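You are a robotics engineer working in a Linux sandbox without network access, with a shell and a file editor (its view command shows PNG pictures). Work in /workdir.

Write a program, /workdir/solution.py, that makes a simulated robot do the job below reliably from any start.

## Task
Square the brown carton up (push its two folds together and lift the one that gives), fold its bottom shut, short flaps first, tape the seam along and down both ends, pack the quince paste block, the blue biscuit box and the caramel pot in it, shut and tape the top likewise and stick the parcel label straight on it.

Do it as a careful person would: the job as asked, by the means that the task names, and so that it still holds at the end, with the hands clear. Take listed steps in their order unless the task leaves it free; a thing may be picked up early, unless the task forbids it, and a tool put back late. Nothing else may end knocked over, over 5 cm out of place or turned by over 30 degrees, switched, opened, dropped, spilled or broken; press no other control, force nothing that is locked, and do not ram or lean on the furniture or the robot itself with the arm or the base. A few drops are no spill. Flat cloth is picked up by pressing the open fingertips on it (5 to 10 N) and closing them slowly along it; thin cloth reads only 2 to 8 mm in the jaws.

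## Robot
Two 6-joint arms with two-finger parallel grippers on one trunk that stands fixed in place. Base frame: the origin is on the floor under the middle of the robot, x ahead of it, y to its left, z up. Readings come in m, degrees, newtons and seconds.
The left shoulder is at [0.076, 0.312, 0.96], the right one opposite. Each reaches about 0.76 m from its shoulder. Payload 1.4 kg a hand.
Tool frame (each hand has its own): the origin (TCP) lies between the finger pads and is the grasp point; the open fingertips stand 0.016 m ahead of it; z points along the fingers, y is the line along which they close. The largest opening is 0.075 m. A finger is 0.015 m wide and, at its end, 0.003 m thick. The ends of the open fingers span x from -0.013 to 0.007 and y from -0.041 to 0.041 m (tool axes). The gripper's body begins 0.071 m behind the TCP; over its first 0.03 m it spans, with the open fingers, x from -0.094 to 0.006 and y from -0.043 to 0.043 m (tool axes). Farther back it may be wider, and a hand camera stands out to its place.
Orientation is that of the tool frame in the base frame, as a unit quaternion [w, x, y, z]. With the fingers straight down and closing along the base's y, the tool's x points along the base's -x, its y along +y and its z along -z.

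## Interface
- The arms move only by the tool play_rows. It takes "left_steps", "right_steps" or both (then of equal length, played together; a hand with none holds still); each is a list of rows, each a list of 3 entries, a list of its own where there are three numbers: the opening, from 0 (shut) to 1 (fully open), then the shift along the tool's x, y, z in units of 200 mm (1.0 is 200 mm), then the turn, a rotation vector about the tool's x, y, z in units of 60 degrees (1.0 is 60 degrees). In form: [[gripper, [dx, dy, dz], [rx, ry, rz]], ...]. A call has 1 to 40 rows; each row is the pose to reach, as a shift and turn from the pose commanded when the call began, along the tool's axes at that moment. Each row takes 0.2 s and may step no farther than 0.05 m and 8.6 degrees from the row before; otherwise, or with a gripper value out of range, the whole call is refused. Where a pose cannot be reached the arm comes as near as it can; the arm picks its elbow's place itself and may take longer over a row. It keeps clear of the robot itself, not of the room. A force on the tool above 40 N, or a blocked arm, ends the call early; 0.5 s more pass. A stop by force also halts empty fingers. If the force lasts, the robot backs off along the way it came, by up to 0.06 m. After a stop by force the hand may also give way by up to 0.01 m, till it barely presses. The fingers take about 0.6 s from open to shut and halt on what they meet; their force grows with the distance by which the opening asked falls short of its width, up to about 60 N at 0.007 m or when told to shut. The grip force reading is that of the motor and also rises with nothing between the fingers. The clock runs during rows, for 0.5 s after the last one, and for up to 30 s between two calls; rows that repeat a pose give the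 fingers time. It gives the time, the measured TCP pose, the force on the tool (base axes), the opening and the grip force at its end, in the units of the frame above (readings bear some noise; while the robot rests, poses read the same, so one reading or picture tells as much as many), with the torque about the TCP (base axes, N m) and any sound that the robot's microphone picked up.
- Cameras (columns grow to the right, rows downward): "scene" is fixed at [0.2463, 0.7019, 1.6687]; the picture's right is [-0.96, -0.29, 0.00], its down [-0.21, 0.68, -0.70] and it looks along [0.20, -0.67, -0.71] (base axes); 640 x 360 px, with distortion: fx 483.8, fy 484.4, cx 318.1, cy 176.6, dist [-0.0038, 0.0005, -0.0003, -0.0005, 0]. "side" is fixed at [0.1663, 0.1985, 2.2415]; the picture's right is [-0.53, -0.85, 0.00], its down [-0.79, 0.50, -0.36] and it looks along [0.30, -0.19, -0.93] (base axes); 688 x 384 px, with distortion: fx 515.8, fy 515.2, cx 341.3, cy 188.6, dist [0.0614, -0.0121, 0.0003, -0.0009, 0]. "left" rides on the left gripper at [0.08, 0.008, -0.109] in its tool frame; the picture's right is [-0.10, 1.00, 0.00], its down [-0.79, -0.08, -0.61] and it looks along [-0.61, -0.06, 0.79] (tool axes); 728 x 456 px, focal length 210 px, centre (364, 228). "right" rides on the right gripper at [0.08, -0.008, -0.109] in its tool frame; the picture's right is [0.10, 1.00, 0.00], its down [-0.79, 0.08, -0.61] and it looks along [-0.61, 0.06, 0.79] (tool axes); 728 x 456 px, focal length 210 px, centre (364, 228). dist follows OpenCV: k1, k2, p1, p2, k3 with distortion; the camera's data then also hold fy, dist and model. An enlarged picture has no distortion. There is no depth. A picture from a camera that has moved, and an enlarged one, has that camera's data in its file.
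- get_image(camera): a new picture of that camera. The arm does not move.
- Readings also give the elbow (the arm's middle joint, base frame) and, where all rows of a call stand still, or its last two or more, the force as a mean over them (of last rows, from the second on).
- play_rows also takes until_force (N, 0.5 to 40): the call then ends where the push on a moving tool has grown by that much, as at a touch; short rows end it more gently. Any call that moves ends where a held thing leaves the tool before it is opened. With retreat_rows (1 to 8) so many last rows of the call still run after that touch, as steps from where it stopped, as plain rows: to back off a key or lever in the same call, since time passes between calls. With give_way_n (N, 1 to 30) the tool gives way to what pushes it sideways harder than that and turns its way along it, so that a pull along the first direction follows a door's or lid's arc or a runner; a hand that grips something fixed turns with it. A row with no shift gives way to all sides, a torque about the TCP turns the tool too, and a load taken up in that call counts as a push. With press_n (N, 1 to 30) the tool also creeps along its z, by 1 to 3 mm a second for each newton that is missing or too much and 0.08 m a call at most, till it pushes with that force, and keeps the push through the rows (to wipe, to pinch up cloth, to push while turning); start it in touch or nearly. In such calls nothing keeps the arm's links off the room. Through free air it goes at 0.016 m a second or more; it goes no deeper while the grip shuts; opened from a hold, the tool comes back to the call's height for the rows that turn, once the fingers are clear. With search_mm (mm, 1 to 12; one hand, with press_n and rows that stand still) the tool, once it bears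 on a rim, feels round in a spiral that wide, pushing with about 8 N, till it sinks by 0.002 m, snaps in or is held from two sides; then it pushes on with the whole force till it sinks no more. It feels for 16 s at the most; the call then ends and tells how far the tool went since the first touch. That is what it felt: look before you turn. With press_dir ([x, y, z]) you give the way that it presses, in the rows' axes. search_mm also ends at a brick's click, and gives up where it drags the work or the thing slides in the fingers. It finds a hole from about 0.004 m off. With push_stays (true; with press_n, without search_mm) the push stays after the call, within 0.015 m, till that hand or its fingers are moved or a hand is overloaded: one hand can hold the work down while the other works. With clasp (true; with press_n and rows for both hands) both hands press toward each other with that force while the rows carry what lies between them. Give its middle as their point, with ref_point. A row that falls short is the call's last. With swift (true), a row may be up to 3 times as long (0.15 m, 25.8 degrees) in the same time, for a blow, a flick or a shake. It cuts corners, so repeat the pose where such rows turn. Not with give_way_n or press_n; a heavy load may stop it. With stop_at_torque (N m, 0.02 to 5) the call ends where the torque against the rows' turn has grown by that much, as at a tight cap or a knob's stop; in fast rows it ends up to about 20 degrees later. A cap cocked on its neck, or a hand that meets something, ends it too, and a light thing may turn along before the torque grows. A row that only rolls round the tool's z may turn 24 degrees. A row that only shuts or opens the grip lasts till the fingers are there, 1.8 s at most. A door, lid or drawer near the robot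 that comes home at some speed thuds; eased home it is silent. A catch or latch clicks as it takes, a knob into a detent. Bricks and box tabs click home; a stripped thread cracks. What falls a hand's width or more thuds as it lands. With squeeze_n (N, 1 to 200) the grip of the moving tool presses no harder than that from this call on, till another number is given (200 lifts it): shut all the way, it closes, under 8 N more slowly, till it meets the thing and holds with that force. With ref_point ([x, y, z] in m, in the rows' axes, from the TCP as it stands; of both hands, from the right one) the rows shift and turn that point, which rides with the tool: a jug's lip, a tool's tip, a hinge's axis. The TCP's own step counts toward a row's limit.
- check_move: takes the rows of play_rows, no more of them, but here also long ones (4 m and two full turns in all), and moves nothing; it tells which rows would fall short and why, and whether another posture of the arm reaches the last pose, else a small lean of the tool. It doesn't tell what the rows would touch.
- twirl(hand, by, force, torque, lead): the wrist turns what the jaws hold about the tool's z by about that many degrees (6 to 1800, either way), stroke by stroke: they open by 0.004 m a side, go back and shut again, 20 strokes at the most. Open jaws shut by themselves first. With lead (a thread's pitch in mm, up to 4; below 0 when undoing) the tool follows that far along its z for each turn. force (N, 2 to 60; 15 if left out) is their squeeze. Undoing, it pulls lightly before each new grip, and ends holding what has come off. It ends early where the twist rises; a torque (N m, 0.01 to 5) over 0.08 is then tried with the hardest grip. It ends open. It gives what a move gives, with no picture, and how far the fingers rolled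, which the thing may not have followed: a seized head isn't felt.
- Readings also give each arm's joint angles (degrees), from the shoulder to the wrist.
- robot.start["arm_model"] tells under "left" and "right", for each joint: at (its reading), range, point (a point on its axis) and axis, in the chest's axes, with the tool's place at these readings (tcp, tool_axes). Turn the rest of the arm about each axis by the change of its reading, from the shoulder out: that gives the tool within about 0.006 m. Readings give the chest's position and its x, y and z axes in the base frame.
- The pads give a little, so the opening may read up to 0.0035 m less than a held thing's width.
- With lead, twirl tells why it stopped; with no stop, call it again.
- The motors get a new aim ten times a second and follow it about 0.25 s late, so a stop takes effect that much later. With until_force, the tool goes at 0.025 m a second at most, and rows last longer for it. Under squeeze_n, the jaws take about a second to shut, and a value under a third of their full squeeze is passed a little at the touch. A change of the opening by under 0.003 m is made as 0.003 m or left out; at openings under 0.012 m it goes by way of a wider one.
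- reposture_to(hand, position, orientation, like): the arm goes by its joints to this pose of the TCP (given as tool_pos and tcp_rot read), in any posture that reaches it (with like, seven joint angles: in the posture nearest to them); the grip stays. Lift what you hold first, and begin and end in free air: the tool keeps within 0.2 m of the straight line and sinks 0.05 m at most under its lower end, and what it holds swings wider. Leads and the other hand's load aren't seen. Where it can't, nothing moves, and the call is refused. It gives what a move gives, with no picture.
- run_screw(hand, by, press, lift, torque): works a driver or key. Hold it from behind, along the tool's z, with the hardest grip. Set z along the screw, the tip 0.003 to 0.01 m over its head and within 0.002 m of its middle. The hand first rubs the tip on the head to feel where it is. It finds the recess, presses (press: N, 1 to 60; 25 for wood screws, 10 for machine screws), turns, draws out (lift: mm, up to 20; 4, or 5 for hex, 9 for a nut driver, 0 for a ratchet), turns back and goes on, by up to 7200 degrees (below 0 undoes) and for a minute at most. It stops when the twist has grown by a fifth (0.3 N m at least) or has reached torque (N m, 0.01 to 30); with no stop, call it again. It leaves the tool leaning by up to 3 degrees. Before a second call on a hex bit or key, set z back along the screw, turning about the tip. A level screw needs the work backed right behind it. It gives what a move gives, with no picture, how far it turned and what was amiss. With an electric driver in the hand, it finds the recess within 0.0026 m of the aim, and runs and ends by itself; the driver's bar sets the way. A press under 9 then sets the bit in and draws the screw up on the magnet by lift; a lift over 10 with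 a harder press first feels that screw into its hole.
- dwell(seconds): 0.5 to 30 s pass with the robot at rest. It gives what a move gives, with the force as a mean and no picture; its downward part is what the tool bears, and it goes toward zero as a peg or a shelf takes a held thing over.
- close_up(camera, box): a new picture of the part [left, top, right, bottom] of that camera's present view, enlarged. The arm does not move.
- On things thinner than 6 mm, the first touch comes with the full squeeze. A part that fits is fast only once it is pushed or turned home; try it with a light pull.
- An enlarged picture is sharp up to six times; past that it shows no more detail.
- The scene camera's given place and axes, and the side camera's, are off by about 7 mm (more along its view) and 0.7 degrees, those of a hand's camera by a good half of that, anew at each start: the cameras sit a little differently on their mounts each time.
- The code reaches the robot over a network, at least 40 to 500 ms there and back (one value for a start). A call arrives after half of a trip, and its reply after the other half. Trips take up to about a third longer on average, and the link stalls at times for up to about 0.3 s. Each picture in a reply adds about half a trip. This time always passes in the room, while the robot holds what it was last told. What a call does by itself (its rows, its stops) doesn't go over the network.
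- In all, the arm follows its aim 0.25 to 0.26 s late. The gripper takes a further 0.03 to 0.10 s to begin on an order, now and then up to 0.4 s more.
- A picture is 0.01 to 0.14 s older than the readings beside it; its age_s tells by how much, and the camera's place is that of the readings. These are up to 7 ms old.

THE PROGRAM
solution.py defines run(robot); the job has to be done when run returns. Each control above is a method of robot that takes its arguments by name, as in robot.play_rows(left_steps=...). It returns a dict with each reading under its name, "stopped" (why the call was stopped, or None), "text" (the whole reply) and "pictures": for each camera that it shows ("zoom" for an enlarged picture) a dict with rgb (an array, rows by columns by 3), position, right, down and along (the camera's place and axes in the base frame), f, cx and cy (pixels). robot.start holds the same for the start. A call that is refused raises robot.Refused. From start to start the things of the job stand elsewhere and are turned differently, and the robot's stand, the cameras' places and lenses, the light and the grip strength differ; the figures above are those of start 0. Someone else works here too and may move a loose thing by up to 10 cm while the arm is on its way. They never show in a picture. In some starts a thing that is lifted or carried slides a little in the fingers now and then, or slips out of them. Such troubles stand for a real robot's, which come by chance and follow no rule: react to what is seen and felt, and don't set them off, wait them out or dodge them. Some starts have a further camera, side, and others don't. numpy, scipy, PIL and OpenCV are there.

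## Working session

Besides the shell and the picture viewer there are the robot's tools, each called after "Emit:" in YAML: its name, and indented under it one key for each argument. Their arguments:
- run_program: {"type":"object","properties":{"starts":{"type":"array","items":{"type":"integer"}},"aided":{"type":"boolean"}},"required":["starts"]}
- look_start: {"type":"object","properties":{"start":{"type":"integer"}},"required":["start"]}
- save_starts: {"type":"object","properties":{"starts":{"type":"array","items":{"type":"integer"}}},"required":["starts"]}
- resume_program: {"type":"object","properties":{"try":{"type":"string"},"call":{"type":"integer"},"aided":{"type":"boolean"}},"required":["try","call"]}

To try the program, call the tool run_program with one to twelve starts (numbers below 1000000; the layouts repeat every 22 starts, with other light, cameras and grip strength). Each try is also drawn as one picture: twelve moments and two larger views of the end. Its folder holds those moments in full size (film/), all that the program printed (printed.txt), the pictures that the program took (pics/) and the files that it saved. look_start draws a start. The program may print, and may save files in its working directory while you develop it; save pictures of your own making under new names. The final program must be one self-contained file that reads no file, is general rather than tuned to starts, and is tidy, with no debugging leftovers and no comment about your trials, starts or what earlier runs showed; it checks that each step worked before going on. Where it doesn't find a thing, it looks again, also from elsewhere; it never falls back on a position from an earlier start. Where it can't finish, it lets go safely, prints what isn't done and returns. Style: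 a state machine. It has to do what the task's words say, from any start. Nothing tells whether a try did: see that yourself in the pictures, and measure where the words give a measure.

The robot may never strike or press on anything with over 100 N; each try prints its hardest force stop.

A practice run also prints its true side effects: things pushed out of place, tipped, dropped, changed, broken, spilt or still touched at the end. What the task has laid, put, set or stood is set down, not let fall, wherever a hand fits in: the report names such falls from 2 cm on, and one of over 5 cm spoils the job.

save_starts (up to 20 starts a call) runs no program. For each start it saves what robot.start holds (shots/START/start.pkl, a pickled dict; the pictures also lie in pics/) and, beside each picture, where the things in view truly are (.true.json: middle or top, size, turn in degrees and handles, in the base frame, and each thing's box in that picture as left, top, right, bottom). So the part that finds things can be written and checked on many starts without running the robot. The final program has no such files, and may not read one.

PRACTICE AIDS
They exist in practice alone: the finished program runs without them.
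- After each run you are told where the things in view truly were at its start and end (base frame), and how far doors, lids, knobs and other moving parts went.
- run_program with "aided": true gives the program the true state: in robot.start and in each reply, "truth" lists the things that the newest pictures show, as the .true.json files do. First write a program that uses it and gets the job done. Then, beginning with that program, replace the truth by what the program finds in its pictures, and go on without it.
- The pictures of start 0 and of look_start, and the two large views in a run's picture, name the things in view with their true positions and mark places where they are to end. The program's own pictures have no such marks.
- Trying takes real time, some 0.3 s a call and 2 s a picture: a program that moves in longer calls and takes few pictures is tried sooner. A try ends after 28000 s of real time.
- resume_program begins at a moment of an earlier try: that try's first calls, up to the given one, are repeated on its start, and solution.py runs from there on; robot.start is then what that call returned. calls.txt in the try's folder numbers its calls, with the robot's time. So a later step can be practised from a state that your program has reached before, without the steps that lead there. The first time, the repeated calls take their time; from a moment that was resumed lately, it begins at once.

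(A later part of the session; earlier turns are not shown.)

```bash
cd /workdir/src; cat c_models.py; grep -n "def find" -A45 e_survey.py d_vision.py | head -120
```

```text
# ================================================================ the things

TABLE = 0.74
OTHER, TOP, CARDBOARD, WHITE, DARK, RED, BLUE, AMBER, UNSEEN = range(9)   # colours; TOP is the table's


def on_table(x):
    return placed(x[0], x[1], TABLE, x[2])


def prism(outline, low, high):
    return np.array([(x, y, z) for z in (low, high) for x, y in outline])


def oblong(length, width, x=0.0, y=0.0):
    return [(x + a * length / 2, y + b * width / 2) for a, b in ((1, 1), (-1, 1), (-1, -1), (1, -1))]


def disc(radius, x=0.0, y=0.0):
    return [(x + radius * cosd(a), y + radius * sind(a)) for a in range(0, 360, 18)]


class Kind:
    """What a thing looks like: convex bodies over its place on the table, its colours, the one that tells it, and its white face."""

    def __init__(self, bodies, colours, telling, period, face=None, around=(TOP,)):
        self.bodies, self.colours, self.telling, self.period, self.face, self.around = bodies, colours, telling, period, face, around
        self.size = np.ptp(np.concatenate(bodies), axis=0)

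    def at(self, T):
        parts = [([apply(T, body) for body in self.bodies], self.colours, self.around)]
        if self.face is not None:
            parts.append(([apply(T, self.face)], (WHITE,), (OTHER, CARDBOARD, RED, BLUE, AMBER)))
        return parts


QUINCE, BISCUITS, POT, GUN, LABEL, FLAT = "quince paste block", "biscuit box", "caramel pot", "tape gun", "label", "flat carton"
GOODS = (QUINCE, BISCUITS, POT)
ON_SIDE = {name: name + " on its side" for name in (QUINCE, BISCUITS)}
KINDS = {
    QUINCE: Kind([prism(oblong(0.099, 0.051), 0.001, 0.035)], (RED, WHITE, CARDBOARD), RED, 180, prism(oblong(0.072, 0.039), 0.0355, 0.036)),
    BISCUITS: Kind([prism(oblong(0.110, 0.050), 0, 0.042)], (BLUE, WHITE), BLUE, 180, prism(oblong(0.110, 0.050), 0.0415, 0.042)),
    POT: Kind([prism(disc(0.0262), 0, 0.048)], (WHITE, AMBER, CARDBOARD, RED, OTHER), WHITE, 10, prism(disc(0.0266), 0.0375, 0.048)),
    GUN: Kind([prism(oblong(0.125, 0.022, -0.091, -0.017), 0.014, 0.044), prism(disc(0.055, 0.0325, 0.0075), 0.004, 0.054)], (RED, AMBER), RED, 360),
    LABEL: Kind([prism(oblong(0.114, 0.076), 0.0748, 0.075)], (WHITE,), WHITE, 180, around=(TOP, DARK)),
    ON_SIDE[QUINCE]: Kind([prism(oblong(0.099, 0.035), 0.001, 0.051)], (RED, WHITE, CARDBOARD), RED, 180),
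    ON_SIDE[BISCUITS]: Kind([prism(oblong(0.110, 0.042), 0, 0.050)], (BLUE, WHITE), BLUE, 180),
}

# The carton's frame lies in the middle of the squared tube: x from bottom to top, y from the right wall
# to the left one, z from the front wall, which lies on the table at first, to the back wall.

LONG, SHORT, HIGH, CARD = 0.21, 0.14, 0.101, 0.0035
FLAP, SLOT = 0.071, 0.004
WALLS = ("front", "left", "back", "right")
FLAPS = [(wall, end) for end in ("bottom", "top") for wall in WALLS]
BOX_CORNERS = np.array(list(itertools.product((-0.5, 0.5), repeat=3)))


def wall_frame(wall, square=90.0):
    """Middle of a wall's inner face, its direction round the tube, its outward normal and its length."""
    up, foot = vec(0, -cosd(square), sind(square)), vec(0, 0, -SHORT / 2)
    if wall in ("front", "back"):
        return (foot, Y, -Z, LONG) if wall == "front" else (foot + SHORT * up, Y, Z, LONG)
    s = 1 if wall == "left" else -1
    return foot + s * LONG / 2 * Y + SHORT / 2 * up, up, s * vec(0, sind(square), cosd(square)), SHORT


def flap_frame(wall, end, angle, square=90.0):
    """Middle of a flap's hinge, the hinge's direction, the way to its edge, its outer normal and its width."""
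    middle, along, out, length = wall_frame(wall, square)
    axis = X if end == "top" else -X
    hinge = middle + out * CARD / 2 + axis * (HIGH / 2 - (0 if length == LONG else 0.004))
    c, s = cosd(angle), sind(angle)
    return hinge, along, c * axis - s * out, c * out + s * axis, length - 2 * SLOT


def panels(T, square, flaps):
    """The corners of the four walls and the eight flaps."""
    boards = []
    for wall in WALLS:
        middle, along, out, length = wall_frame(wall, square)
        boards.append(middle + out * CARD / 2 + BOX_CORNERS @ [length * along, (HIGH - (0 if length == LONG else 0.008)) * X, CARD * out])
    for wall, end in FLAPS:
        hinge, along, way, normal, width = flap_frame(wall, end, flaps.get((wall, end), 0.0), square)
        boards.append(hinge + way * FLAP / 2 + BOX_CORNERS @ [width * along, FLAP * way, CARD * normal])
    return list(apply(T, np.array(boards)))


FLAT_TO_TUBE = pose((0, SHORT / 2, SHORT / 2 + CARD))
KINDS[FLAT] = Kind(panels(FLAT_TO_TUBE, 2.0, {}), (CARDBOARD,), CARDBOARD, 180)


def lying(x):
    """The boards of the tube that lies at (x, y, yaw) with its corner at an angle."""
    return panels(on_table(x) @ FLAT_TO_TUBE, x[3], {})


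def rim_frame(x, legs):
    """The middle of the standing carton's rim, with x along the seam; with legs it stands on open flaps."""
    return placed(x[0], x[1], TABLE + HIGH + (FLAP if legs else CARD / 2), x[2])


def standing(x, legs):
    """The boards of the carton that stands at (x, y, heading), then its corner's angle and its four upper flaps'."""
    tube = pose((cosd(x[3]) * SHORT / 2, 0, -HIGH / 2), np.column_stack([Z, X, Y]))
    flaps = {(wall, "top"): angle for wall, angle in zip(WALLS, x[4:])}
    flaps.update({(wall, "bottom"): 0.0 if legs else 90.0 for wall in WALLS})
    return panels(rim_frame(x, legs) @ tube, x[3], flaps)


# The gun's own frame lies in the middle of the roller: x from the handle to the roller, y toward the blade.

ROLLER = 0.012
GUN_ON_TABLE = pose((0.1415, -0.0505, 0.029))
GUN_GRIP = pose((-0.2, 0.0335, 0), aim(rot(Y, -28) @ -Z, -X))
HANDLE_END = np.array([vec(-0.274, 0.0325, 0) + np.multiply(corner, vec(0.0185, 0.006, 0.013) + 0.0054 * unit(way))
                       for corner in itertools.product((-1, 1), repeat=3) for way in itertools.product((0, 1), repeat=3) if any(way)])
ROLL_RIM = np.array([(-0.109 - 0.055 * cosd(a), 0.058 + 0.055 * sind(a), -0.0215) for a in np.linspace(25, 50, 9)])


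def gun_at(x, z, rise):
    """The gun upright over the seam, in the rim frame; its handle rises from the way to the near end."""
    handle = sind(rise) * Z - cosd(rise) * X
    return pose((x, 0, z), np.column_stack([-handle, cross(Y, handle), -Y]))


# ---- clearances


def hand_balls(width):
    """The gripper and its camera as balls (x, y, z, radius) in the tool frame."""
    balls = []
    for z in (0.013, 0.005, -0.006, -0.02, -0.038, -0.06):
        depth = (TIP[2] - z) / 0.087
        r = 0.002 + 0.009 * depth
        for x in np.linspace(0.006 - r, r - 0.011 - 0.081 * depth, 2 + int(4 * depth)):
            balls += [(x, s * (width / 2 + r), z, r) for s in (-1, 1)]
    balls += [(x, y, -0.087, 0.017) for x in np.linspace(-0.08, -0.008, 4) for y in (-0.03, 0, 0.03)]
    balls += [(x, 0, -0.12, 0.007) for x in np.linspace(0, 0.06, 5)]
    return np.array(balls + [(-0.044, 0, -0.125, 0.034), (-0.044, 0, -0.166, 0.04), (0.08, 0, -0.112, 0.016)])


OPEN_HAND, SHUT_HAND = hand_balls(0.075), hand_balls(0.0)
CARTON_BALLS = vec(*[(x, y, z, 0.004) for x in np.linspace(-LONG / 2, LONG / 2, 13) for y in np.linspace(-SHORT / 2, SHORT / 2, 9)
                     for z in (-0.028, -0.098) if abs(x) == LONG / 2 or abs(y) == SHORT / 2])


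def block(T, middle, size):
    """An obstacle: the map into its own frame and its half sizes."""
    return inv(T @ pose(middle)), vec(*size) / 2


TABLE_TOP = block(np.eye(4), (0, 0, TABLE - 0.1), (3, 3, 0.2))
ROBOT_BODY = block(np.eye(4), (0, 0, 0.44), (0.33, 1.2, 0.88))


def clearance(T, balls, blocks):
    """The least gap between the balls of a thing at T and the blocks."""
    gaps = [1.0]
    for into, half in blocks:
        d = np.abs(apply(into @ T, balls[:, :3])) - half
        gaps.append((np.linalg.norm(np.maximum(d, 0), axis=1) + np.minimum(d.max(1), 0) - balls[:, 3]).min())
    return min(gaps)
e_survey.py:13:def find(views, name, taken, known=None):
e_survey.py-14-    """A thing's place as (x, y, yaw), or None, and how well the pictures agree; a known place is tried first."""
e_survey.py-15-    if known is not None:
e_survey.py-16-        place, share = refine(views, name, known)
e_survey.py-17-        if share > 0.55:
e_survey.py-18-            return place, share
e_survey.py-19-    tries = [refine(views, name, guess) for guess in candidates(views, KINDS[name], 4)]
e_survey.py-20-    tries = [(place, share) for place, share in tries if share > 0.6 and all(norm(place[:2] - other[:2]) > 0.035 for other in taken)]
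e_survey.py-21-    return max(tries, key=lambda found: found[1], default=(None, 0))
e_survey.py-22-
e_survey.py-23-
e_survey.py-24-# ================================================================ calibration
e_survey.py-25-# The joints stand some degrees off their readings. Things of known size, seen from several
e_survey.py-26-# postures, fit all pictures only with the right offsets, which gives these and the cameras' true places.
e_survey.py-27-
e_survey.py-28-POSTURES = np.array([(-3, -12, 104, 57, 81, -15), (29, -7, 110, 59, 90, -56), (40, -12, 134, 26, 128, 45), (14, 38, 63, 64, 89, -20),
e_survey.py-29-                     (9, 27, 62, 55, 72, 35), (-13, 40, 48, 70, 55, -35), (-30, -2, 110, 60, 52, 20), (-3, -8, 89, 51, 68, -75),
e_survey.py-30-                     (7, -28, 102, 61, 80, -5), (25, 5, 80, 62, 105, 70)], float)
e_survey.py-31-
e_survey.py-32-
e_survey.py-33-class Calibration:
e_survey.py-34-    """Fits the joints' offsets, the arms' feet and the cameras' mounts to a set of views."""
e_survey.py-35-
e_survey.py-36-    def __init__(self, views):
e_survey.py-37-        self.views = views
e_survey.py-38-        self.cameras = sorted({view.camera for view in views})
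e_survey.py-39-        self.sagged = [None if view.joints is None else view.joints + sag(view.camera, view.joints) for view in views]
e_survey.py-40-        self.seat = {view.camera: view.seat for view in views}
e_survey.py-41-        self.spread = np.concatenate([vec(0.7, 0.5, 0.6, 3, 2.5, 2.5)] * 2 + [vec(15, 8, 6, 15, 8, 6)] +
e_survey.py-42-                                     [vec(2, 2, 3.5, 0.25, 0.25, 0.25) * (1 if c in HANDS else 1.7) for c in self.cameras])
e_survey.py-43-        self.x = np.zeros(len(self.spread))
e_survey.py-44-
e_survey.py-45-    def unpack(self, x):
e_survey.py-46-        x = x[:len(self.spread)].reshape(-1, 6)
e_survey.py-47-        mount = {c: self.seat[c] @ pose(d[:3] / 1000, spin(d[3:])) @ inv(self.seat[c]) for c, d in zip(self.cameras, x[3:])}
e_survey.py-48-        return dict(zip(HANDS, x[:2])), dict(zip(HANDS, x[2].reshape(2, 3) / 1000)), mount
e_survey.py-49-
e_survey.py-50-    def places(self, x):
e_survey.py-51-        offset, shift, mount = self.unpack(x)
e_survey.py-52-        return [(np.eye(4) if q is None else shifted(forward(v.camera, q + offset[v.camera]), shift[v.camera])) @ mount[v.camera] @ v.seat
e_survey.py-53-                for v, q in zip(self.views, self.sagged)]
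e_survey.py-54-
e_survey.py-55-    def improve(self, things, radii):
e_survey.py-56-        """Refits everything to the things, {name: place}; returns their new places and the agreement."""
e_survey.py-57-        n = len(self.spread)
e_survey.py-58-
```

```bash
cd /workdir/src; cat v.py; python3 v.py 118:120 v502 t516 v529 t545
```

```text
exec(open('/workdir/src/off.py').read())
# usage: v.py run:start name[:idx] ...   (t-files are cropped round the carton)
d=rundir(sys.argv[1]); ims=[]
for a in sys.argv[2:]:
    n,*k=a.split(':'); V,th=pickle.load(open(f'{d}/{n}.pkl','rb'))
    for i in ([int(c) for c in k[0]] if k else range(len(V))):
        v=mkview(V[i]); im=v.rgb
        if n[0]=='t':
            c=v.project(th['brown carton']['centre']); x0=int(np.clip(c[0]-130,0,im.shape[1]-260)); y0=int(np.clip(c[1]-95,0,im.shape[0]-160)); im=im[y0:y0+160,x0:x0+260]
        ims.append(cv2.resize(np.clip((im/255.)**0.75*255,0,255).astype('u1'),(560,340),interpolation=cv2.INTER_CUBIC))
put(ims,2)
```

View /tmp/m.png

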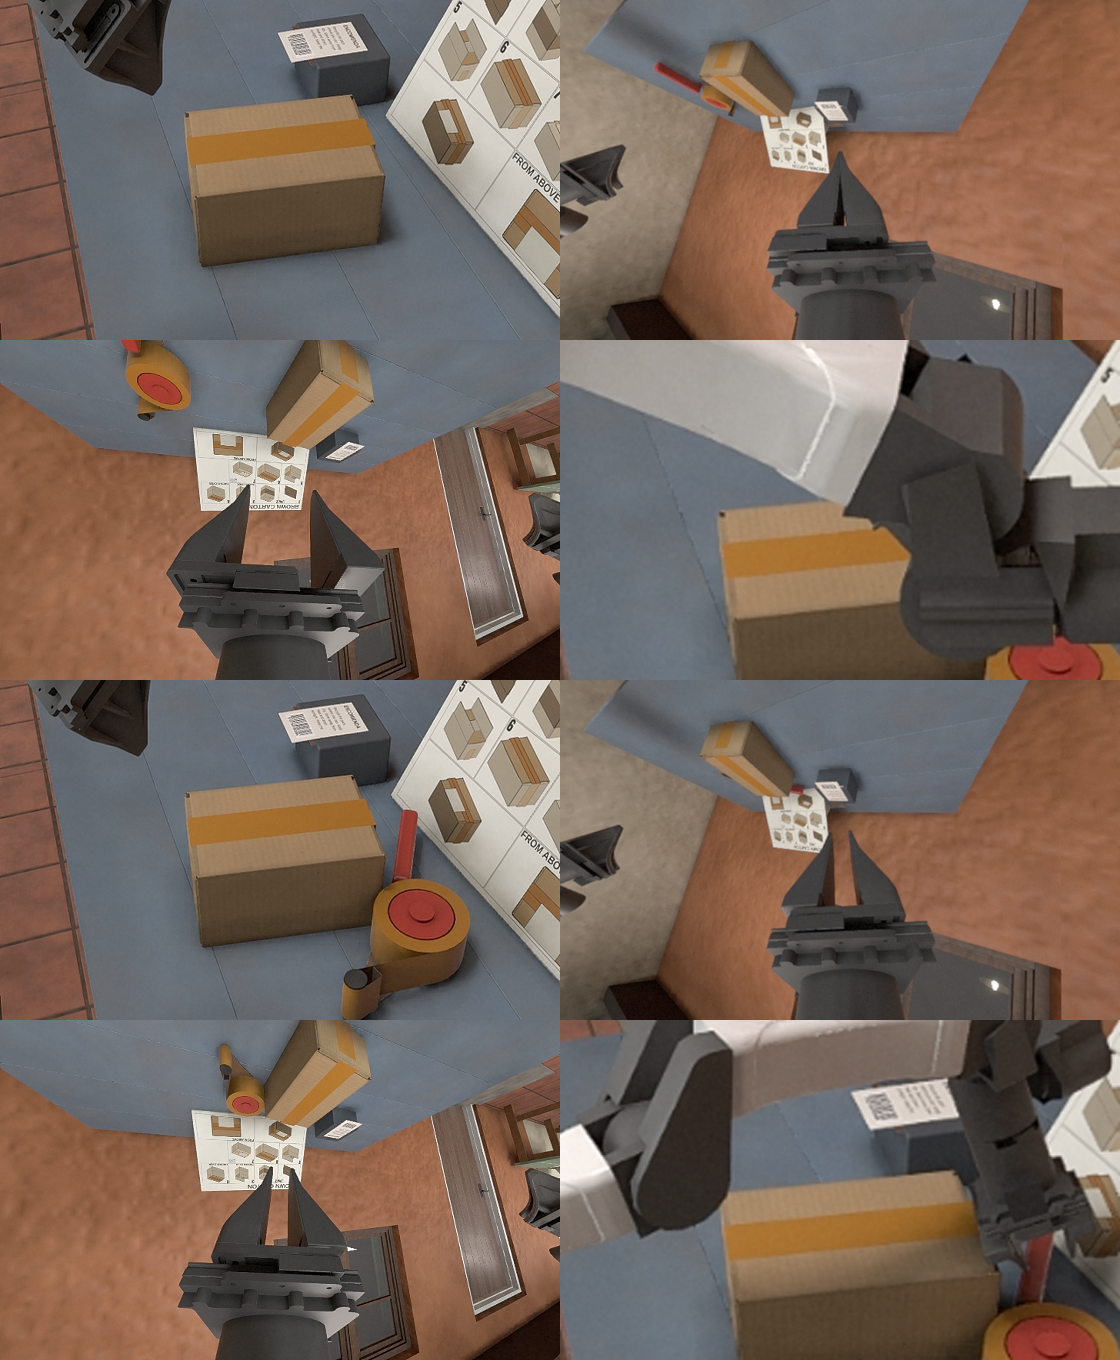

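```bash
cd /workdir/runs; ls | wc -l; for d in $(ls -d */ | awk -F_ '$1>=88'); do f=$d/log.txt; [ -f $f ] || f=$d/printed.txt; n=$(grep -c -E "left the tool|has slipped|slipped out|has swung" $f); [ $n -gt 0 ] && { echo "== $d"; grep -E "left the tool|has slipped|slipped out|has swung" $f | cut -c1-140 | head -3; }; done
```

```text
208
== 089_start15/
pack: stopped in row 6 (left hand): the held thing left the tool; the commanded pose is now the measured one
== 090_start10/
clear: stopped in row 9 (left hand): the held thing left the tool; the commanded pose is now the measured one
clear: stopped in row 18 (left hand): the held thing left the tool; the commanded pose is now the measured one
== 095_start24/
tape: the gun has slipped
tape: the gun has slipped
== 095_start31/
tape: the gun has slipped
tape: the gun has slipped
tape: the gun has slipped
== 095_start36/
tape: the gun has slipped
tape: the gun has slipped
== 095_start39/
pack: stopped in row 6 (left hand): the held thing left the tool; the commanded pose is now the measured one
== 095_start43/
tape: stopped in row 5 (right hand): the held thing left the tool; the commanded pose is now the measured one
== 097_start26/
tape: stopped in row 8 (right hand): the held thing left the tool; the commanded pose is now the measured one
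pack: stopped in row 10 (left hand): the held thing left the tool; the commanded pose is now the measured one
== 097_start35/
tape: stopped in row 16 (right hand): the held thing left the tool; the commanded pose is now the measured one
== 097_start42/
pack: stopped in row 8 (left hand): the held thing left the tool; the commanded pose is now the measured one
== 097_start56/
label: stopped in row 10 (right hand): the held thing left the tool; the commanded pose is now the measured one
label: stopped in row 6 (right hand): the held thing left the tool; the commanded pose is now the measured one
label: stopped in row 6 (right hand): the held thing left the tool; the commanded pose is now the measured one
== 099_start56/
label: stopped in row 14 (right hand): the held thing left the tool; the commanded pose is now the measured one
label: stopped in row 14 (right hand): the held thing left the tool; the commanded pose is now the measured one
label: stopped in row 12 (right hand): the held thing left the tool; the commanded pose is now the measured one
== 100_start48/
pack: stopped in row 6 (left hand): the held thing left the tool; the commanded pose is now the measured one
tape: the gun has slipped
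== 109_start68/
['t: 292.1', 'left_tool_pos: [0.4375, 0.0136, 0.9739]', 'left_tcp_rot: [0.281, 0.664, 0.615, -0.319]', 'left_wrist_force: [0.0, -0.6, 0.1]',
== 118_start117/
   [421 play_rows] stopped in row 2 (left hand): the held thing left the tool
== 118_start118/
   [286 play_rows] stopped in row 10 (right hand): the held thing left the tool
tape: stopped in row 10 (right hand): the held thing left the tool; the commanded pose is now the measured one
   [468 play_rows] heard: thud | stopped in row 10 (left hand): the held thing left the tool
== 118_start119/
   [52 play_rows] stopped in row 13 (left hand): the held thing left the tool
clear: stopped in row 13 (left hand): the held thing left the tool; the commanded pose is now the measured one
tape: the gun has slipped
== 118_start120/
tape: the gun has slipped
== 118_start121/
   [459 play_rows] heard: thud | stopped in row 5 (right hand): the held thing left the tool
tape: the gun has slipped
== 118_start123/
   [353 play_rows] stopped in row 6 (left hand): the held thing left the tool
pack: stopped in row 6 (left hand): the held thing left the tool; the commanded pose is now the measured one
```

```bash
cd /workdir/src; cat b_rig.py
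```

```text
# ================================================================ moving the arms


class Rig:
    """Both arms, moved by the poses that the hands truly have in the base frame."""

    def __init__(self, robot):
        self.robot, self.now, self.heard = robot, {}, []
        self.note(robot.start)
        self.cameras = list(robot.start["pictures"])
        self.offset = {h: np.zeros(6) for h in HANDS}           # true joint angles less their readings
        self.shift = {h: np.zeros(3) for h in HANDS}            # true places of the arms' feet less the given ones
        self.mount = {c: np.eye(4) for c in self.cameras}       # corrections of the cameras' places
        self.sent = {h: self.read_pose(h) for h in HANDS}       # the commanded pose, as the robot has it
        self.cmd = dict(self.sent)                              # the same, as a true pose
        self.width = {h: min(0.075, self.opening(h)) for h in HANDS}
        self.load = {h: None for h in HANDS}
        self.astray = set(HANDS)
        self.table_tones = {c: [] for c in self.cameras}

    # ---- readings

    def note(self, reply):
        self.now.update({k: v for k, v in reply.items() if k != "pictures"})
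        self.heard += re.findall(r"rip|snap|thud", " ".join(re.findall(r"heard.*", reply["text"])))
        return reply

    def joints(self, hand):
        return np.delete(self.now[hand + "_joint angles"], 2)

    def opening(self, hand):
        return self.now[hand + "_opening"]

    def read_pose(self, hand):
        return pose(self.now[hand + "_tool_pos"], forward(hand, self.joints(hand))[:3, :3])

    def hand_at(self, hand, true_angles):
        points, _, T = chain(hand, true_angles)
        arm, shift = points[3] - points[1], self.shift[hand]
        return shifted(T, shift - np.interp(norm(arm), STRETCHED, FADING) * (shift @ unit(arm)) * unit(arm))

    def true_pose(self, hand, q):
        return self.hand_at(hand, q + self.offset[hand] + sag(hand, q))

    def tool(self, hand):
        """Where the hand truly is."""
        q = self.joints(hand)
        strain = np.clip(inverse(hand, self.sent[hand]) - q, -30, 30)
        return self.true_pose(hand, q - strain * GEAR_GIVE / MOTOR_GIVE)

    # ---- from true poses to commands

    def motors(self, hand, T):
        q = inverse(hand, T, self.shift[hand])
        return q - self.offset[hand] - sag(hand, q)

    def room(self, hand, T):
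        """Degrees left to the nearest joint limit."""
        q = self.motors(hand, T)
        return float(np.minimum(q - LIMITS[:, 0], LIMITS[:, 1] - q).min())

    def eased(self, hand, T, point=TIP, margin=3.0):
        """The reachable pose that has the point where T has it and is turned least from T."""
        if self.room(hand, T) >= margin:
            return T
        low, high, goal = LIMITS[:, 0] + margin, LIMITS[:, 1] - margin, apply(T, point)
        start = np.clip(self.motors(hand, T), low + 0.1, high - 0.1)
        error = self.offset[hand] + sag(hand, start)

        def misfit(q):
            S = self.hand_at(hand, q + error)
            return np.r_[3000 * (apply(S, point) - goal), 40 * (S - T)[:3, :3].ravel()]
        return self.true_pose(hand, least_squares(misfit, start, bounds=(low, high), xtol=1e-4, ftol=1e-5).x)

    def comfort(self, hand, *poses):
        """The least room at these poses; below three degrees it falls with the turn that makes a pose reachable."""
        return min(max(self.room(hand, T), 3 - 3 * angle_between(T, self.eased(hand, T))) for T in poses)

    def order(self, hand, T, force=None, point=TIP, margin=3.0):
        """The command that makes the soft arm rest at T, bearing its load, while its point pushes with this force."""
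        T = self.eased(hand, T, point, margin)
        loads = [l for l in (self.load[hand], None if force is None else (force, point)) if l is not None]
        if not loads:
            return T
        q = self.motors(hand, T)
        bend = (MOTOR_GIVE + GEAR_GIVE) * sum(levers(hand, q + self.offset[hand], p) @ f for f, p in loads)
        q = q + bend / max(1, abs(bend[1:4].sum()) / MOST_BEND)
        return self.true_pose(hand, np.clip(q, LIMITS[:, 0] + 1, LIMITS[:, 1] - 1))

    def command(self, hand, T):
        return forward(hand, self.motors(hand, self.eased(hand, T, margin=0.5)))

    # ---- moves

    def play(self, paths, widths=None, carrying=False, **options):
        """Plays a list of poses for each hand, one a row; a stop, a shortfall or the loss of what is carried is trouble."""
        count = max(len(p) for p in paths.values())
        plan = []
        for i in range(count):
            row = {}
            for h, path in paths.items():
                T = path[min(i, len(path) - 1)]
                w = (widths or {}).get(h, self.width[h])
                row[h] = (T, self.command(h, T), w if np.isscalar(w) else w[min(i, len(w) - 1)])
            plan.append(row)
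        while plan:
            plan = self.within_steps(plan)
            part = plan[:40]
            rows = {h + "_steps": [self.row(h, *row[h][1:]) for row in part] for h in part[0]}
            reply = self.note(self.robot.play_rows(**rows, **options))
            stop = reply["stopped"]
            short = [h for h in HANDS if any(k.startswith(h + " hand out of reach") for k in reply)]
            last = re.search(r"(?:stopped in|arm can:) row (\d+)", reply["text"])
            done = min(int(last.group(1)), len(part)) if last else len(part)
            idle = {h: (self.cmd[h], self.sent[h], self.width[h]) for h in HANDS if h not in part[0]}
            for h, reached in part[done - 1].items():
                self.cmd[h], self.sent[h], self.width[h] = reached
            for h in HANDS if stop else short:      # a stop takes the force off both hands, also off one that stood still
                self.sent[h], self.cmd[h] = self.read_pose(h), self.true_pose(h, self.joints(h))
                self.astray.add(h)
            if short:
                raise Trouble(f"the {short[0]} hand can't get there")
            if stop and (carrying or "left the tool" not in stop):
                raise Trouble(stop)
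            plan = [{**idle, **row} for row in plan[done - 1:]] if stop else plan[done:]

    def within_steps(self, plan):
        """Adds rows where a step would be too long."""
        at, out = {h: (self.cmd[h], self.sent[h]) for h in plan[0]}, []
        for row in plan:
            n = self.steps({h: at[h][1] for h in row}, {h: row[h][1] for h in row}, 0.049, 8.4)
            out += [{h: (blend(at[h][0], T, k / n), blend(at[h][1], S, k / n), w) for h, (T, S, w) in row.items()} for k in range(1, n)]
            out.append(row)
            at = row
        return out

    def row(self, hand, S, width):
        D = inv(self.sent[hand]) @ S
        return [float(np.clip(width / 0.075, 0, 1)), (D[:3, 3] / 0.2).tolist(), (rotvec(D[:3, :3]) / 60).tolist()]

    @staticmethod
    def steps(at, to, step, turn):
        return max(1, math.ceil(max(max(norm(to[h][:3, 3] - at[h][:3, 3]) / step, angle_between(at[h], to[h]) / turn) for h in to)))

    def go(self, *stages, step=0.03, turn=7.0, widths=None, **options):
        """Moves in straight lines through stages, each {hand: pose}, with "width": {hand: w} to work the jaws along."""
        hands = [h for h in HANDS if any(h in stage for stage in stages)]
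        at, width = {h: self.cmd[h] for h in hands}, {h: (widths or {}).get(h, self.width[h]) for h in hands}
        paths, jaws = {h: [] for h in hands}, {h: [] for h in hands}
        for stage in stages:
            to = {h: stage.get(h, at[h]) for h in hands}
            n = self.steps(at, to, step, turn)
            for h in hands:
                w = stage.get("width", {}).get(h, width[h])
                paths[h] += [blend(at[h], to[h], k / n) for k in range(1, n + 1)]
                jaws[h] += list(np.linspace(width[h], w, n + 1)[1:])
                width[h] = w
            at = to
        self.play(paths, jaws, **options)

    def move(self, hand, *poses, width=None, **options):
        self.go(*({hand: T} for T in poses), widths=None if width is None else {hand: width}, **options)

    def swing(self, hand, targets, step=0.04, turn=7.5):
        """Rows that go by the joints from the commanded pose through the targets."""
        path, a = [], self.motors(hand, self.cmd[hand])
        for B in targets:
            b, share = self.motors(hand, self.eased(hand, B, margin=0.5)), np.linspace(0, 1, 21)
            fine = [self.true_pose(hand, a + (b - a) * s) for s in share]
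            cost = np.cumsum([0] + [max(norm(P[:3, 3] - Q[:3, 3]) / step, angle_between(P, Q) / turn) for P, Q in zip(fine, fine[1:])])
            marks = np.linspace(0, cost[-1], max(1, math.ceil(cost[-1])) + 1)[1:]
            path += [self.true_pose(hand, a + (b - a) * s) for s in np.interp(marks, cost, share)]
            a = b
        return path

    def travel(self, widths=None, carrying=False, **ways):
        """Moves the named hands through free air, by their joints, to a pose or through a list of them."""
        for h in self.astray & set(ways):
            self.sync(h)
        self.play({h: self.swing(h, w if isinstance(w, list) else [w]) for h, w in ways.items()}, widths, carrying)

    def sync(self, hand):
        """An absolute move to where the hand is meant to be, after which the commanded pose is known again."""
        q = np.clip(self.motors(hand, self.cmd[hand]), LIMITS[:, 0] + 2, LIMITS[:, 1] - 2)
        S = forward(hand, q)
        x, y, z, w = Rotation.from_matrix(S[:3, :3]).as_quat()
        try:
            self.note(self.robot.reposture_to(hand=hand, position=S[:3, 3].tolist(), orientation=[w, x, y, z], like=np.insert(q, 2, 0).tolist()))
        except self.robot.Refused:
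            return
        self.sent[hand], self.cmd[hand] = S, self.true_pose(hand, q)
        self.astray.discard(hand)

    def settle(self, point=TIP, within=0.002, **goals):
        """Adds to the command what the joints' friction has left undone."""
        for _ in range(3):
            off = {h: apply(T, point) - apply(self.tool(h), point) for h, T in goals.items()}
            stage = {h: shifted(self.cmd[h], d) for h, d in off.items() if within < norm(d) < 0.025}
            if not stage:
                break
            self.go(stage)

    def jaws(self, squeeze=None, rows=2, **widths):
        self.play({h: [self.cmd[h]] * rows for h in widths}, widths, **({"squeeze_n": squeeze} if squeeze else {}))

    def wait(self, seconds):
        self.note(self.robot.dwell(seconds=seconds))

    # ---- pictures

    def view(self, reply, camera, name):
        view = View(reply["pictures"][name], camera)
        if camera in HANDS:
            view.joints = self.joints(camera)
            view.seat = inv(forward(camera, view.joints)) @ view.T
        view.T = (self.tool(camera) if camera in HANDS else np.eye(4)) @ self.mount[camera] @ view.seat
        if name == camera and len(self.table_tones[camera]) < 9:
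            self.table_tones[camera].append(table_tone(view.rgb))
        view.colours = colours_of(view.rgb, np.median(self.table_tones[camera], axis=0))
        return view

    def look(self, camera):
        return self.view(self.note(self.robot.get_image(camera=camera)), camera, camera)

    def zoom(self, whole, point, radius):
        """An enlarged picture of the part of a view that shows a ball."""
        height, width = whole.colours.shape
        half = min(0.5, radius / norm(point - whole.T[:3, 3]) * whole.f[1] / height) * vec(width, height)
        middle = np.clip(whole.project(point), half, vec(width, height) - half)
        reply = self.robot.close_up(camera=whole.camera, box=[*(middle - half).tolist(), *(middle + half).tolist()])
        return self.view(self.note(reply), whole.camera, "zoom")
```

```bash
cd /workdir/runs; for d in 095_start24 095_start31 095_start36 095_start43 097_start26 097_start35 100_start48 118_start118 118_start119; do f=$d/log.txt; [ -f $f ] || f=$d/printed.txt; echo "== $d"; grep -m1 -B7 -E "^tape: .*(left the tool|has slipped)" $f | grep -E "slid|at trouble|MARK" | cut -c1-220; tail -1 $f | cut -c1-100; done; sed -n 1,200p /workdir/src/x8.py
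```

```text
== 095_start24
MARK tape471 t739
 slid (5.3,-0.2,22.5) [[10. 26.]] R(128,-161,30)T(103,-19,57,41,27,-27)
   at trouble L p(335,268,1058) e(2,-1,0) 0.3d F(-0,-1,0) o35.9 | R p(475,-389,1044) e(-1,-7,-31) 6.6d F(3,-4,-4) o21.7
The job is done.
== 095_start31
MARK tape265 t460
 slid (1.0,0.4,11.1) [[70.  0.]] R(121,-149,30)T(119,-154,31,49,1,-2)
   at trouble L p(334,273,1060) e(2,-1,0) 0.6d F(0,1,1) o15.0 | R p(430,-447,1116) e(-1,-3,-27) 6.3d F(2,-3,-3) o21.8
Given up at 'tape'. Not done: bottom taped, caramel pot packed, biscuit box packed, quince paste blo
== 095_start36
MARK tape359 t538
 slid (0.0,0.1,9.7) [[66.  5.]] R(120,-151,30)T(118,-142,32,49,3,-5)
   at trouble L p(323,268,1058) e(-1,-1,1) 0.8d F(0,-0,0) o44.5 | R p(410,-327,1116) e(-2,-3,-24) 6.0d F(1,-4,-2) o21.9
Given up at 'tape'. Not done: bottom taped, caramel pot packed, biscuit box packed, quince paste blo
== 095_start43
 20,14(15,1,10)5 -10,14(-16,0,10)7 -40,14(-43,0,11)8 -70,14(-72,-0,9)10 -88,14(-92,0,9)11 -100,20(-102,4,16)11 slid (-0.2,-0.1,1.2) [[71. 11.]] R(-102,4,16)T(-103,2,19,43,0,-1)
   at trouble L p(412,-29,984) e(2,-2,-1) 0.3d F(1,-1,0) o0.0 | R p(506,-534,889) e(-0,0,-0) 0.0d F(0,-0,1) o0.0
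The job is done.
== 097_start26
 130,-44(129,-1,-46)0 120,-44(118,0,-46)1 120,-44(119,-0,-40)2 120,-44(119,-0,-44)3 120,-30(118,-0,-29)4 120,-14(118,1,-13)5 120,-12(118,1,-12)5 124,22(123,1,25)5 102,22(102,-1,18)5 100,14(100,-7,9)6 80,14(98,-5,9)6 60,1
 20,14(15,0,10)9 -10,14(-14,1,10)10 -40,14(-44,0,10)11 -70,14(-75,0,7)12 -88,14(-91,-0,7)13 -100,20(-102,6,18)13 slid (0.1,-0.9,0.5) 9 -0.5 a0 [[80. 11.]] box (-0,1,-0) [[30. 10.]] R(-102,5,18)T(-104,4,15,43,1,-0)
   at trouble L p(453,-89,981) e(1,-0,-4) 0.6d F(1,-1,0) o0.9 | R p(541,-637,831) e(-0,-0,-0) 0.0d F(-0,-1,2) o0.0
The job is done.
== 097_start35
MARK tape543 t884
   at trouble L p(338,274,1077) e(3,0,1) 0.5d F(0,-0,-1) o44.6 | R p(486,-328,1077) e(-0,0,0) 0.0d F(0,-1,0) o0.0
Given up at 'tape'. Not done: top taped, labelled.
== 100_start48
 slid (9.9,0.5,25.3) 2 -24.1 a10 [[43. 16.]] R(118,-157,30)T(109,-88,42,49,9,-11)
 slid (8.8,0.3,14.5) 0 -13.8 a6 [[17. 52.]] R(137,-4,-45)T(127,68,-30,81,2,-14)
   at trouble L p(429,-191,866) e(80,-106,150) 33.7d F(1,-0,24) o30.4 | R p(625,-222,1011) e(-1,-5,-36) 7.2d F(-5,3,-6) o21.8
The job is done.
== 118_start118
slid (-1,2,-1)
MARK tape264 t441
   at trouble L p(338,275,1070) e(-0,-0,-0) 0.0d F(0,0,-0) o35.5 | R p(665,-534,918) e(0,0,0) 0.0d F(0,0,0) o0.0
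   confirm (0,-0,-0) 0.91
== 118_start119
MARK tape581 t953
 slid (-17.2,1.9,4.3) 2 -4.1 a2 [[10. 75.]] R(317,-358,146)T(313,-374,38,110,133,66)
   at trouble L p(332,272,1056) e(1,-1,-3) 0.2d F(0,-0,1) o36.1 | R p(517,-645,958) e(-15,7,-37) 6.8d F(-5,5,-6) o21.8
   confirm (1,-0,-0) 0.85
import builtins
LOG=open('log.txt','w',buffering=1)
def print(*a,**k): builtins.print(*a,**k,file=LOG)
say=builtins.print
def report(job):
    scene,rig=job.scene,job.rig; th=rig.robot.fresh
    try:
        if scene.box is None: tube_err(scene,'  ',scene.share[0])
        else: box_err(scene,'  ',scene.share[0])
        if scene.share[1]: print('   (wide search %d)'%scene.share[1])
        if scene.box is not None:
            b,z,_=true_box(th,scene.box[2]); F=placed(b[0],b[1],z,b[2])
            if job.done and job.done[-1] in GOODS:
                print('   goods',*[n[0]+fm(1000*apply(inv(F),t['centre']))+'y%.0f t%.0f'%(wrap(t['yaw']-b[2],180),t['tilt']) for n in job.done if n in GOODS for t in [rig.robot.th.get(TRUE_NAME[n])] if t])
            if 'top taped' in job.done and 'parcel label' in th:
                t=th['parcel label']; print('   true label',fm(1000*apply(inv(F),t['centre'])),'yaw%.0f'%wrap(t['yaw']+90-b[2],180),'tilt',t['tilt'],fm(1000*(vec(*t['foot_top_z'])-z)))
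    except Exception as e: print('   report failed',repr(e))
class Stop(Exception): pass
def run(robot):
    scene,rig,extra=begin(robot)
    job=Job.__new__(Job); job.rig,job.scene,job.done,job.tries=rig,scene,[],collections.Counter(); state='survey'; trail=[]
    job.spot=None
    if extra: state,job.done,job.tries=extra[:3]; job.spot=extra[3] if len(extra)>3 else None if scene.box is None else scene.box[:3].copy()
    if 'INSPECT' in TRACE: state='inspect'
    if 'S84' in TRACE: scene.box[4:]=0,84,0,84
    if RESUME and abs(robot.start['t']-rig.now['t'])>15:
        rig.note(robot.start); rig.astray=set(HANDS)
        for h in HANDS: rig.sent[h],rig.cmd[h],rig.width[h]=rig.read_pose(h),rig.true_pose(h,rig.joints(h)),rig.opening(h)
        rig.look('scene'); rig.look('left')
        for n in GOODS:
            if n in scene.places and TRUE_NAME[n] in rig.robot.th: scene.places[n]=true_place(rig.robot.th,n)
    tracing=[False]; _play=Rig.play
    def play(self,*a,**k):
        try: _play(self,*a,**k)
        finally:
            if tracing[0] in ('square','drag','stand') and scene.box is None:
                T,sq,fl=true_carton(rig); F=T@inv(FLAT_TO_TUBE); lf=apply(F,(0,.175,0)); rf=apply(F,vec(0,-.035,CARD)+SHORT*vec(0,-cosd(sq),sind(sq)))
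                print('  @%d'%rig.robot.n,'lf',fm(1000*(lf-TABLE*Z)),'yaw%.0f sq%.0f tilt%.0f rz%.0f'%(heading(F[:3,0]),sq,math.degrees(math.acos(min(1,F[2,2]))),1000*(rf[2]-TABLE)),'l',fm(1000*(apply(rig.tool('left'),TIP)-lf)),'r',fm(1000*(apply(rig.tool('right'),TIP)-rf)),'o%.0f'%(1000*rig.opening('right')),*[fm(rig.now[h+'_wrist_force']) for h in HANDS],'lean',*['%.0f'%math.degrees(math.asin(rig.tool(h)[1,2])) for h in HANDS])
            elif tracing[0] and scene.box is None:
                n=rig.robot.n; print('  @%d'%n,*[k[0]+fm(true_place(rig.robot.th,k)*(1000,1000,1)) for k in GOODS],fm(1000*apply(rig.tool('left'),STRAIGHT_EDGE)),fm(rig.now['left_wrist_force']))
            if tracing[0]=='turn':
                n=rig.robot.n; rig.zoom(scene.overview,vec(.44,-.1,.9),0.25); T,sq,fl=true_carton(rig)
                print('  @%d'%n,fm(1000*T[:3,3]),fm(T[:3,0],2),*[h[0]+''.join(fm(1000*apply(inv(T)@rig.tool(h),(0,s*rig.opening(h)/2,.016))) for s in (-1,1)) for h in HANDS])
            elif tracing[0] and scene.box is not None:
                n=rig.robot.n; rig.robot.fresh={}; save_views([rig.zoom(scene.overview,scene.rim()[:3,3],0.17)],'z%03d'%n,dict(rig.robot.fresh))
                try:
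                    t,z,tilt=true_box(rig.robot.fresh,scene.box[2]); F=inv(placed(t[0],t[1],z,t[2]))
                    print('  @%d'%n,fm(t*(1000,1000,1,1,1,1,1,1)),'tilt%.0f'%tilt,*[h[0]+fm(1000*apply(F@rig.tool(h),STRAIGHT_EDGE))+'o%.0f'%(1000*rig.opening(h)) for h in HANDS],fm(rig.now['left_wrist_force']))
                except Exception as e: print('  @%d'%n,repr(e))
    Rig.play=play; _go=Rig.go
    def go(self,*st,**k):
        if tracing[0] and 'split' in TRACE:
            m=3 if tracing[0]=='turn' else 1
            for i in range(0,len(st),m): _go(self,*st[i:i+m],**k)
        else: _go(self,*st,**k)
    Rig.go=go
    def wrap_state(name):
        f=getattr(job,name)
        def g():
            if name=='inspect' and 'inspect' in STOP_AT and trail: raise Stop()
            if name!='inspect':
                tries=job.tries.copy(); tries[name,len(job.done)]-=1
                if scene.overview is not None: mark(scene,'%s%d'%(name,rig.robot.n),(name,job.done,tries,job.spot))
                if name in STOP_AT and trail: raise Stop()
                trail.append(name)
            tracing[0]=name in TRACE and name
            try: r=f()
            except (Trouble,robot.Refused) as e:
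                trail.append('!%d[%s]'%(rig.robot.n,str(e)[:60])); status(rig,'\n   at trouble'); save_views([rig.look('scene')],'t%03d'%rig.robot.n,dict(rig.robot.th)); show_truth(rig); raise
            if name=='inspect': report(job)
            if name in ('survey','clear','recover'): things(scene,'  ')
            return r
        setattr(job,name,g)
    for n,f in list(Job.__dict__.items()):
        if callable(f) and n not in ('__init__','work','let_go','unpacked','tried','reach','at_spot'): wrap_state(n)
    try: job.work(state)
    except Stop: pass
    except Exception: traceback.print_exc(file=LOG); trail.append('CRASH')
    if 'PEEK' in TRACE and 'labelled' in job.done:
        try:
            s=np.sign(scene.overview.T[1,3]+0.15)
            for k in range(2):
                shove(scene,vec(0.46,-0.1*s*0-0.05,s*(28,55)[k])); scene.find_carton()
        except Exception as e: print('peek',repr(e)); job.let_go()
        scene.carton_views()
    say(' '.join(t for t in trail if t[0] in '!C') or 'smooth run',len(trail),len(job.done))
```

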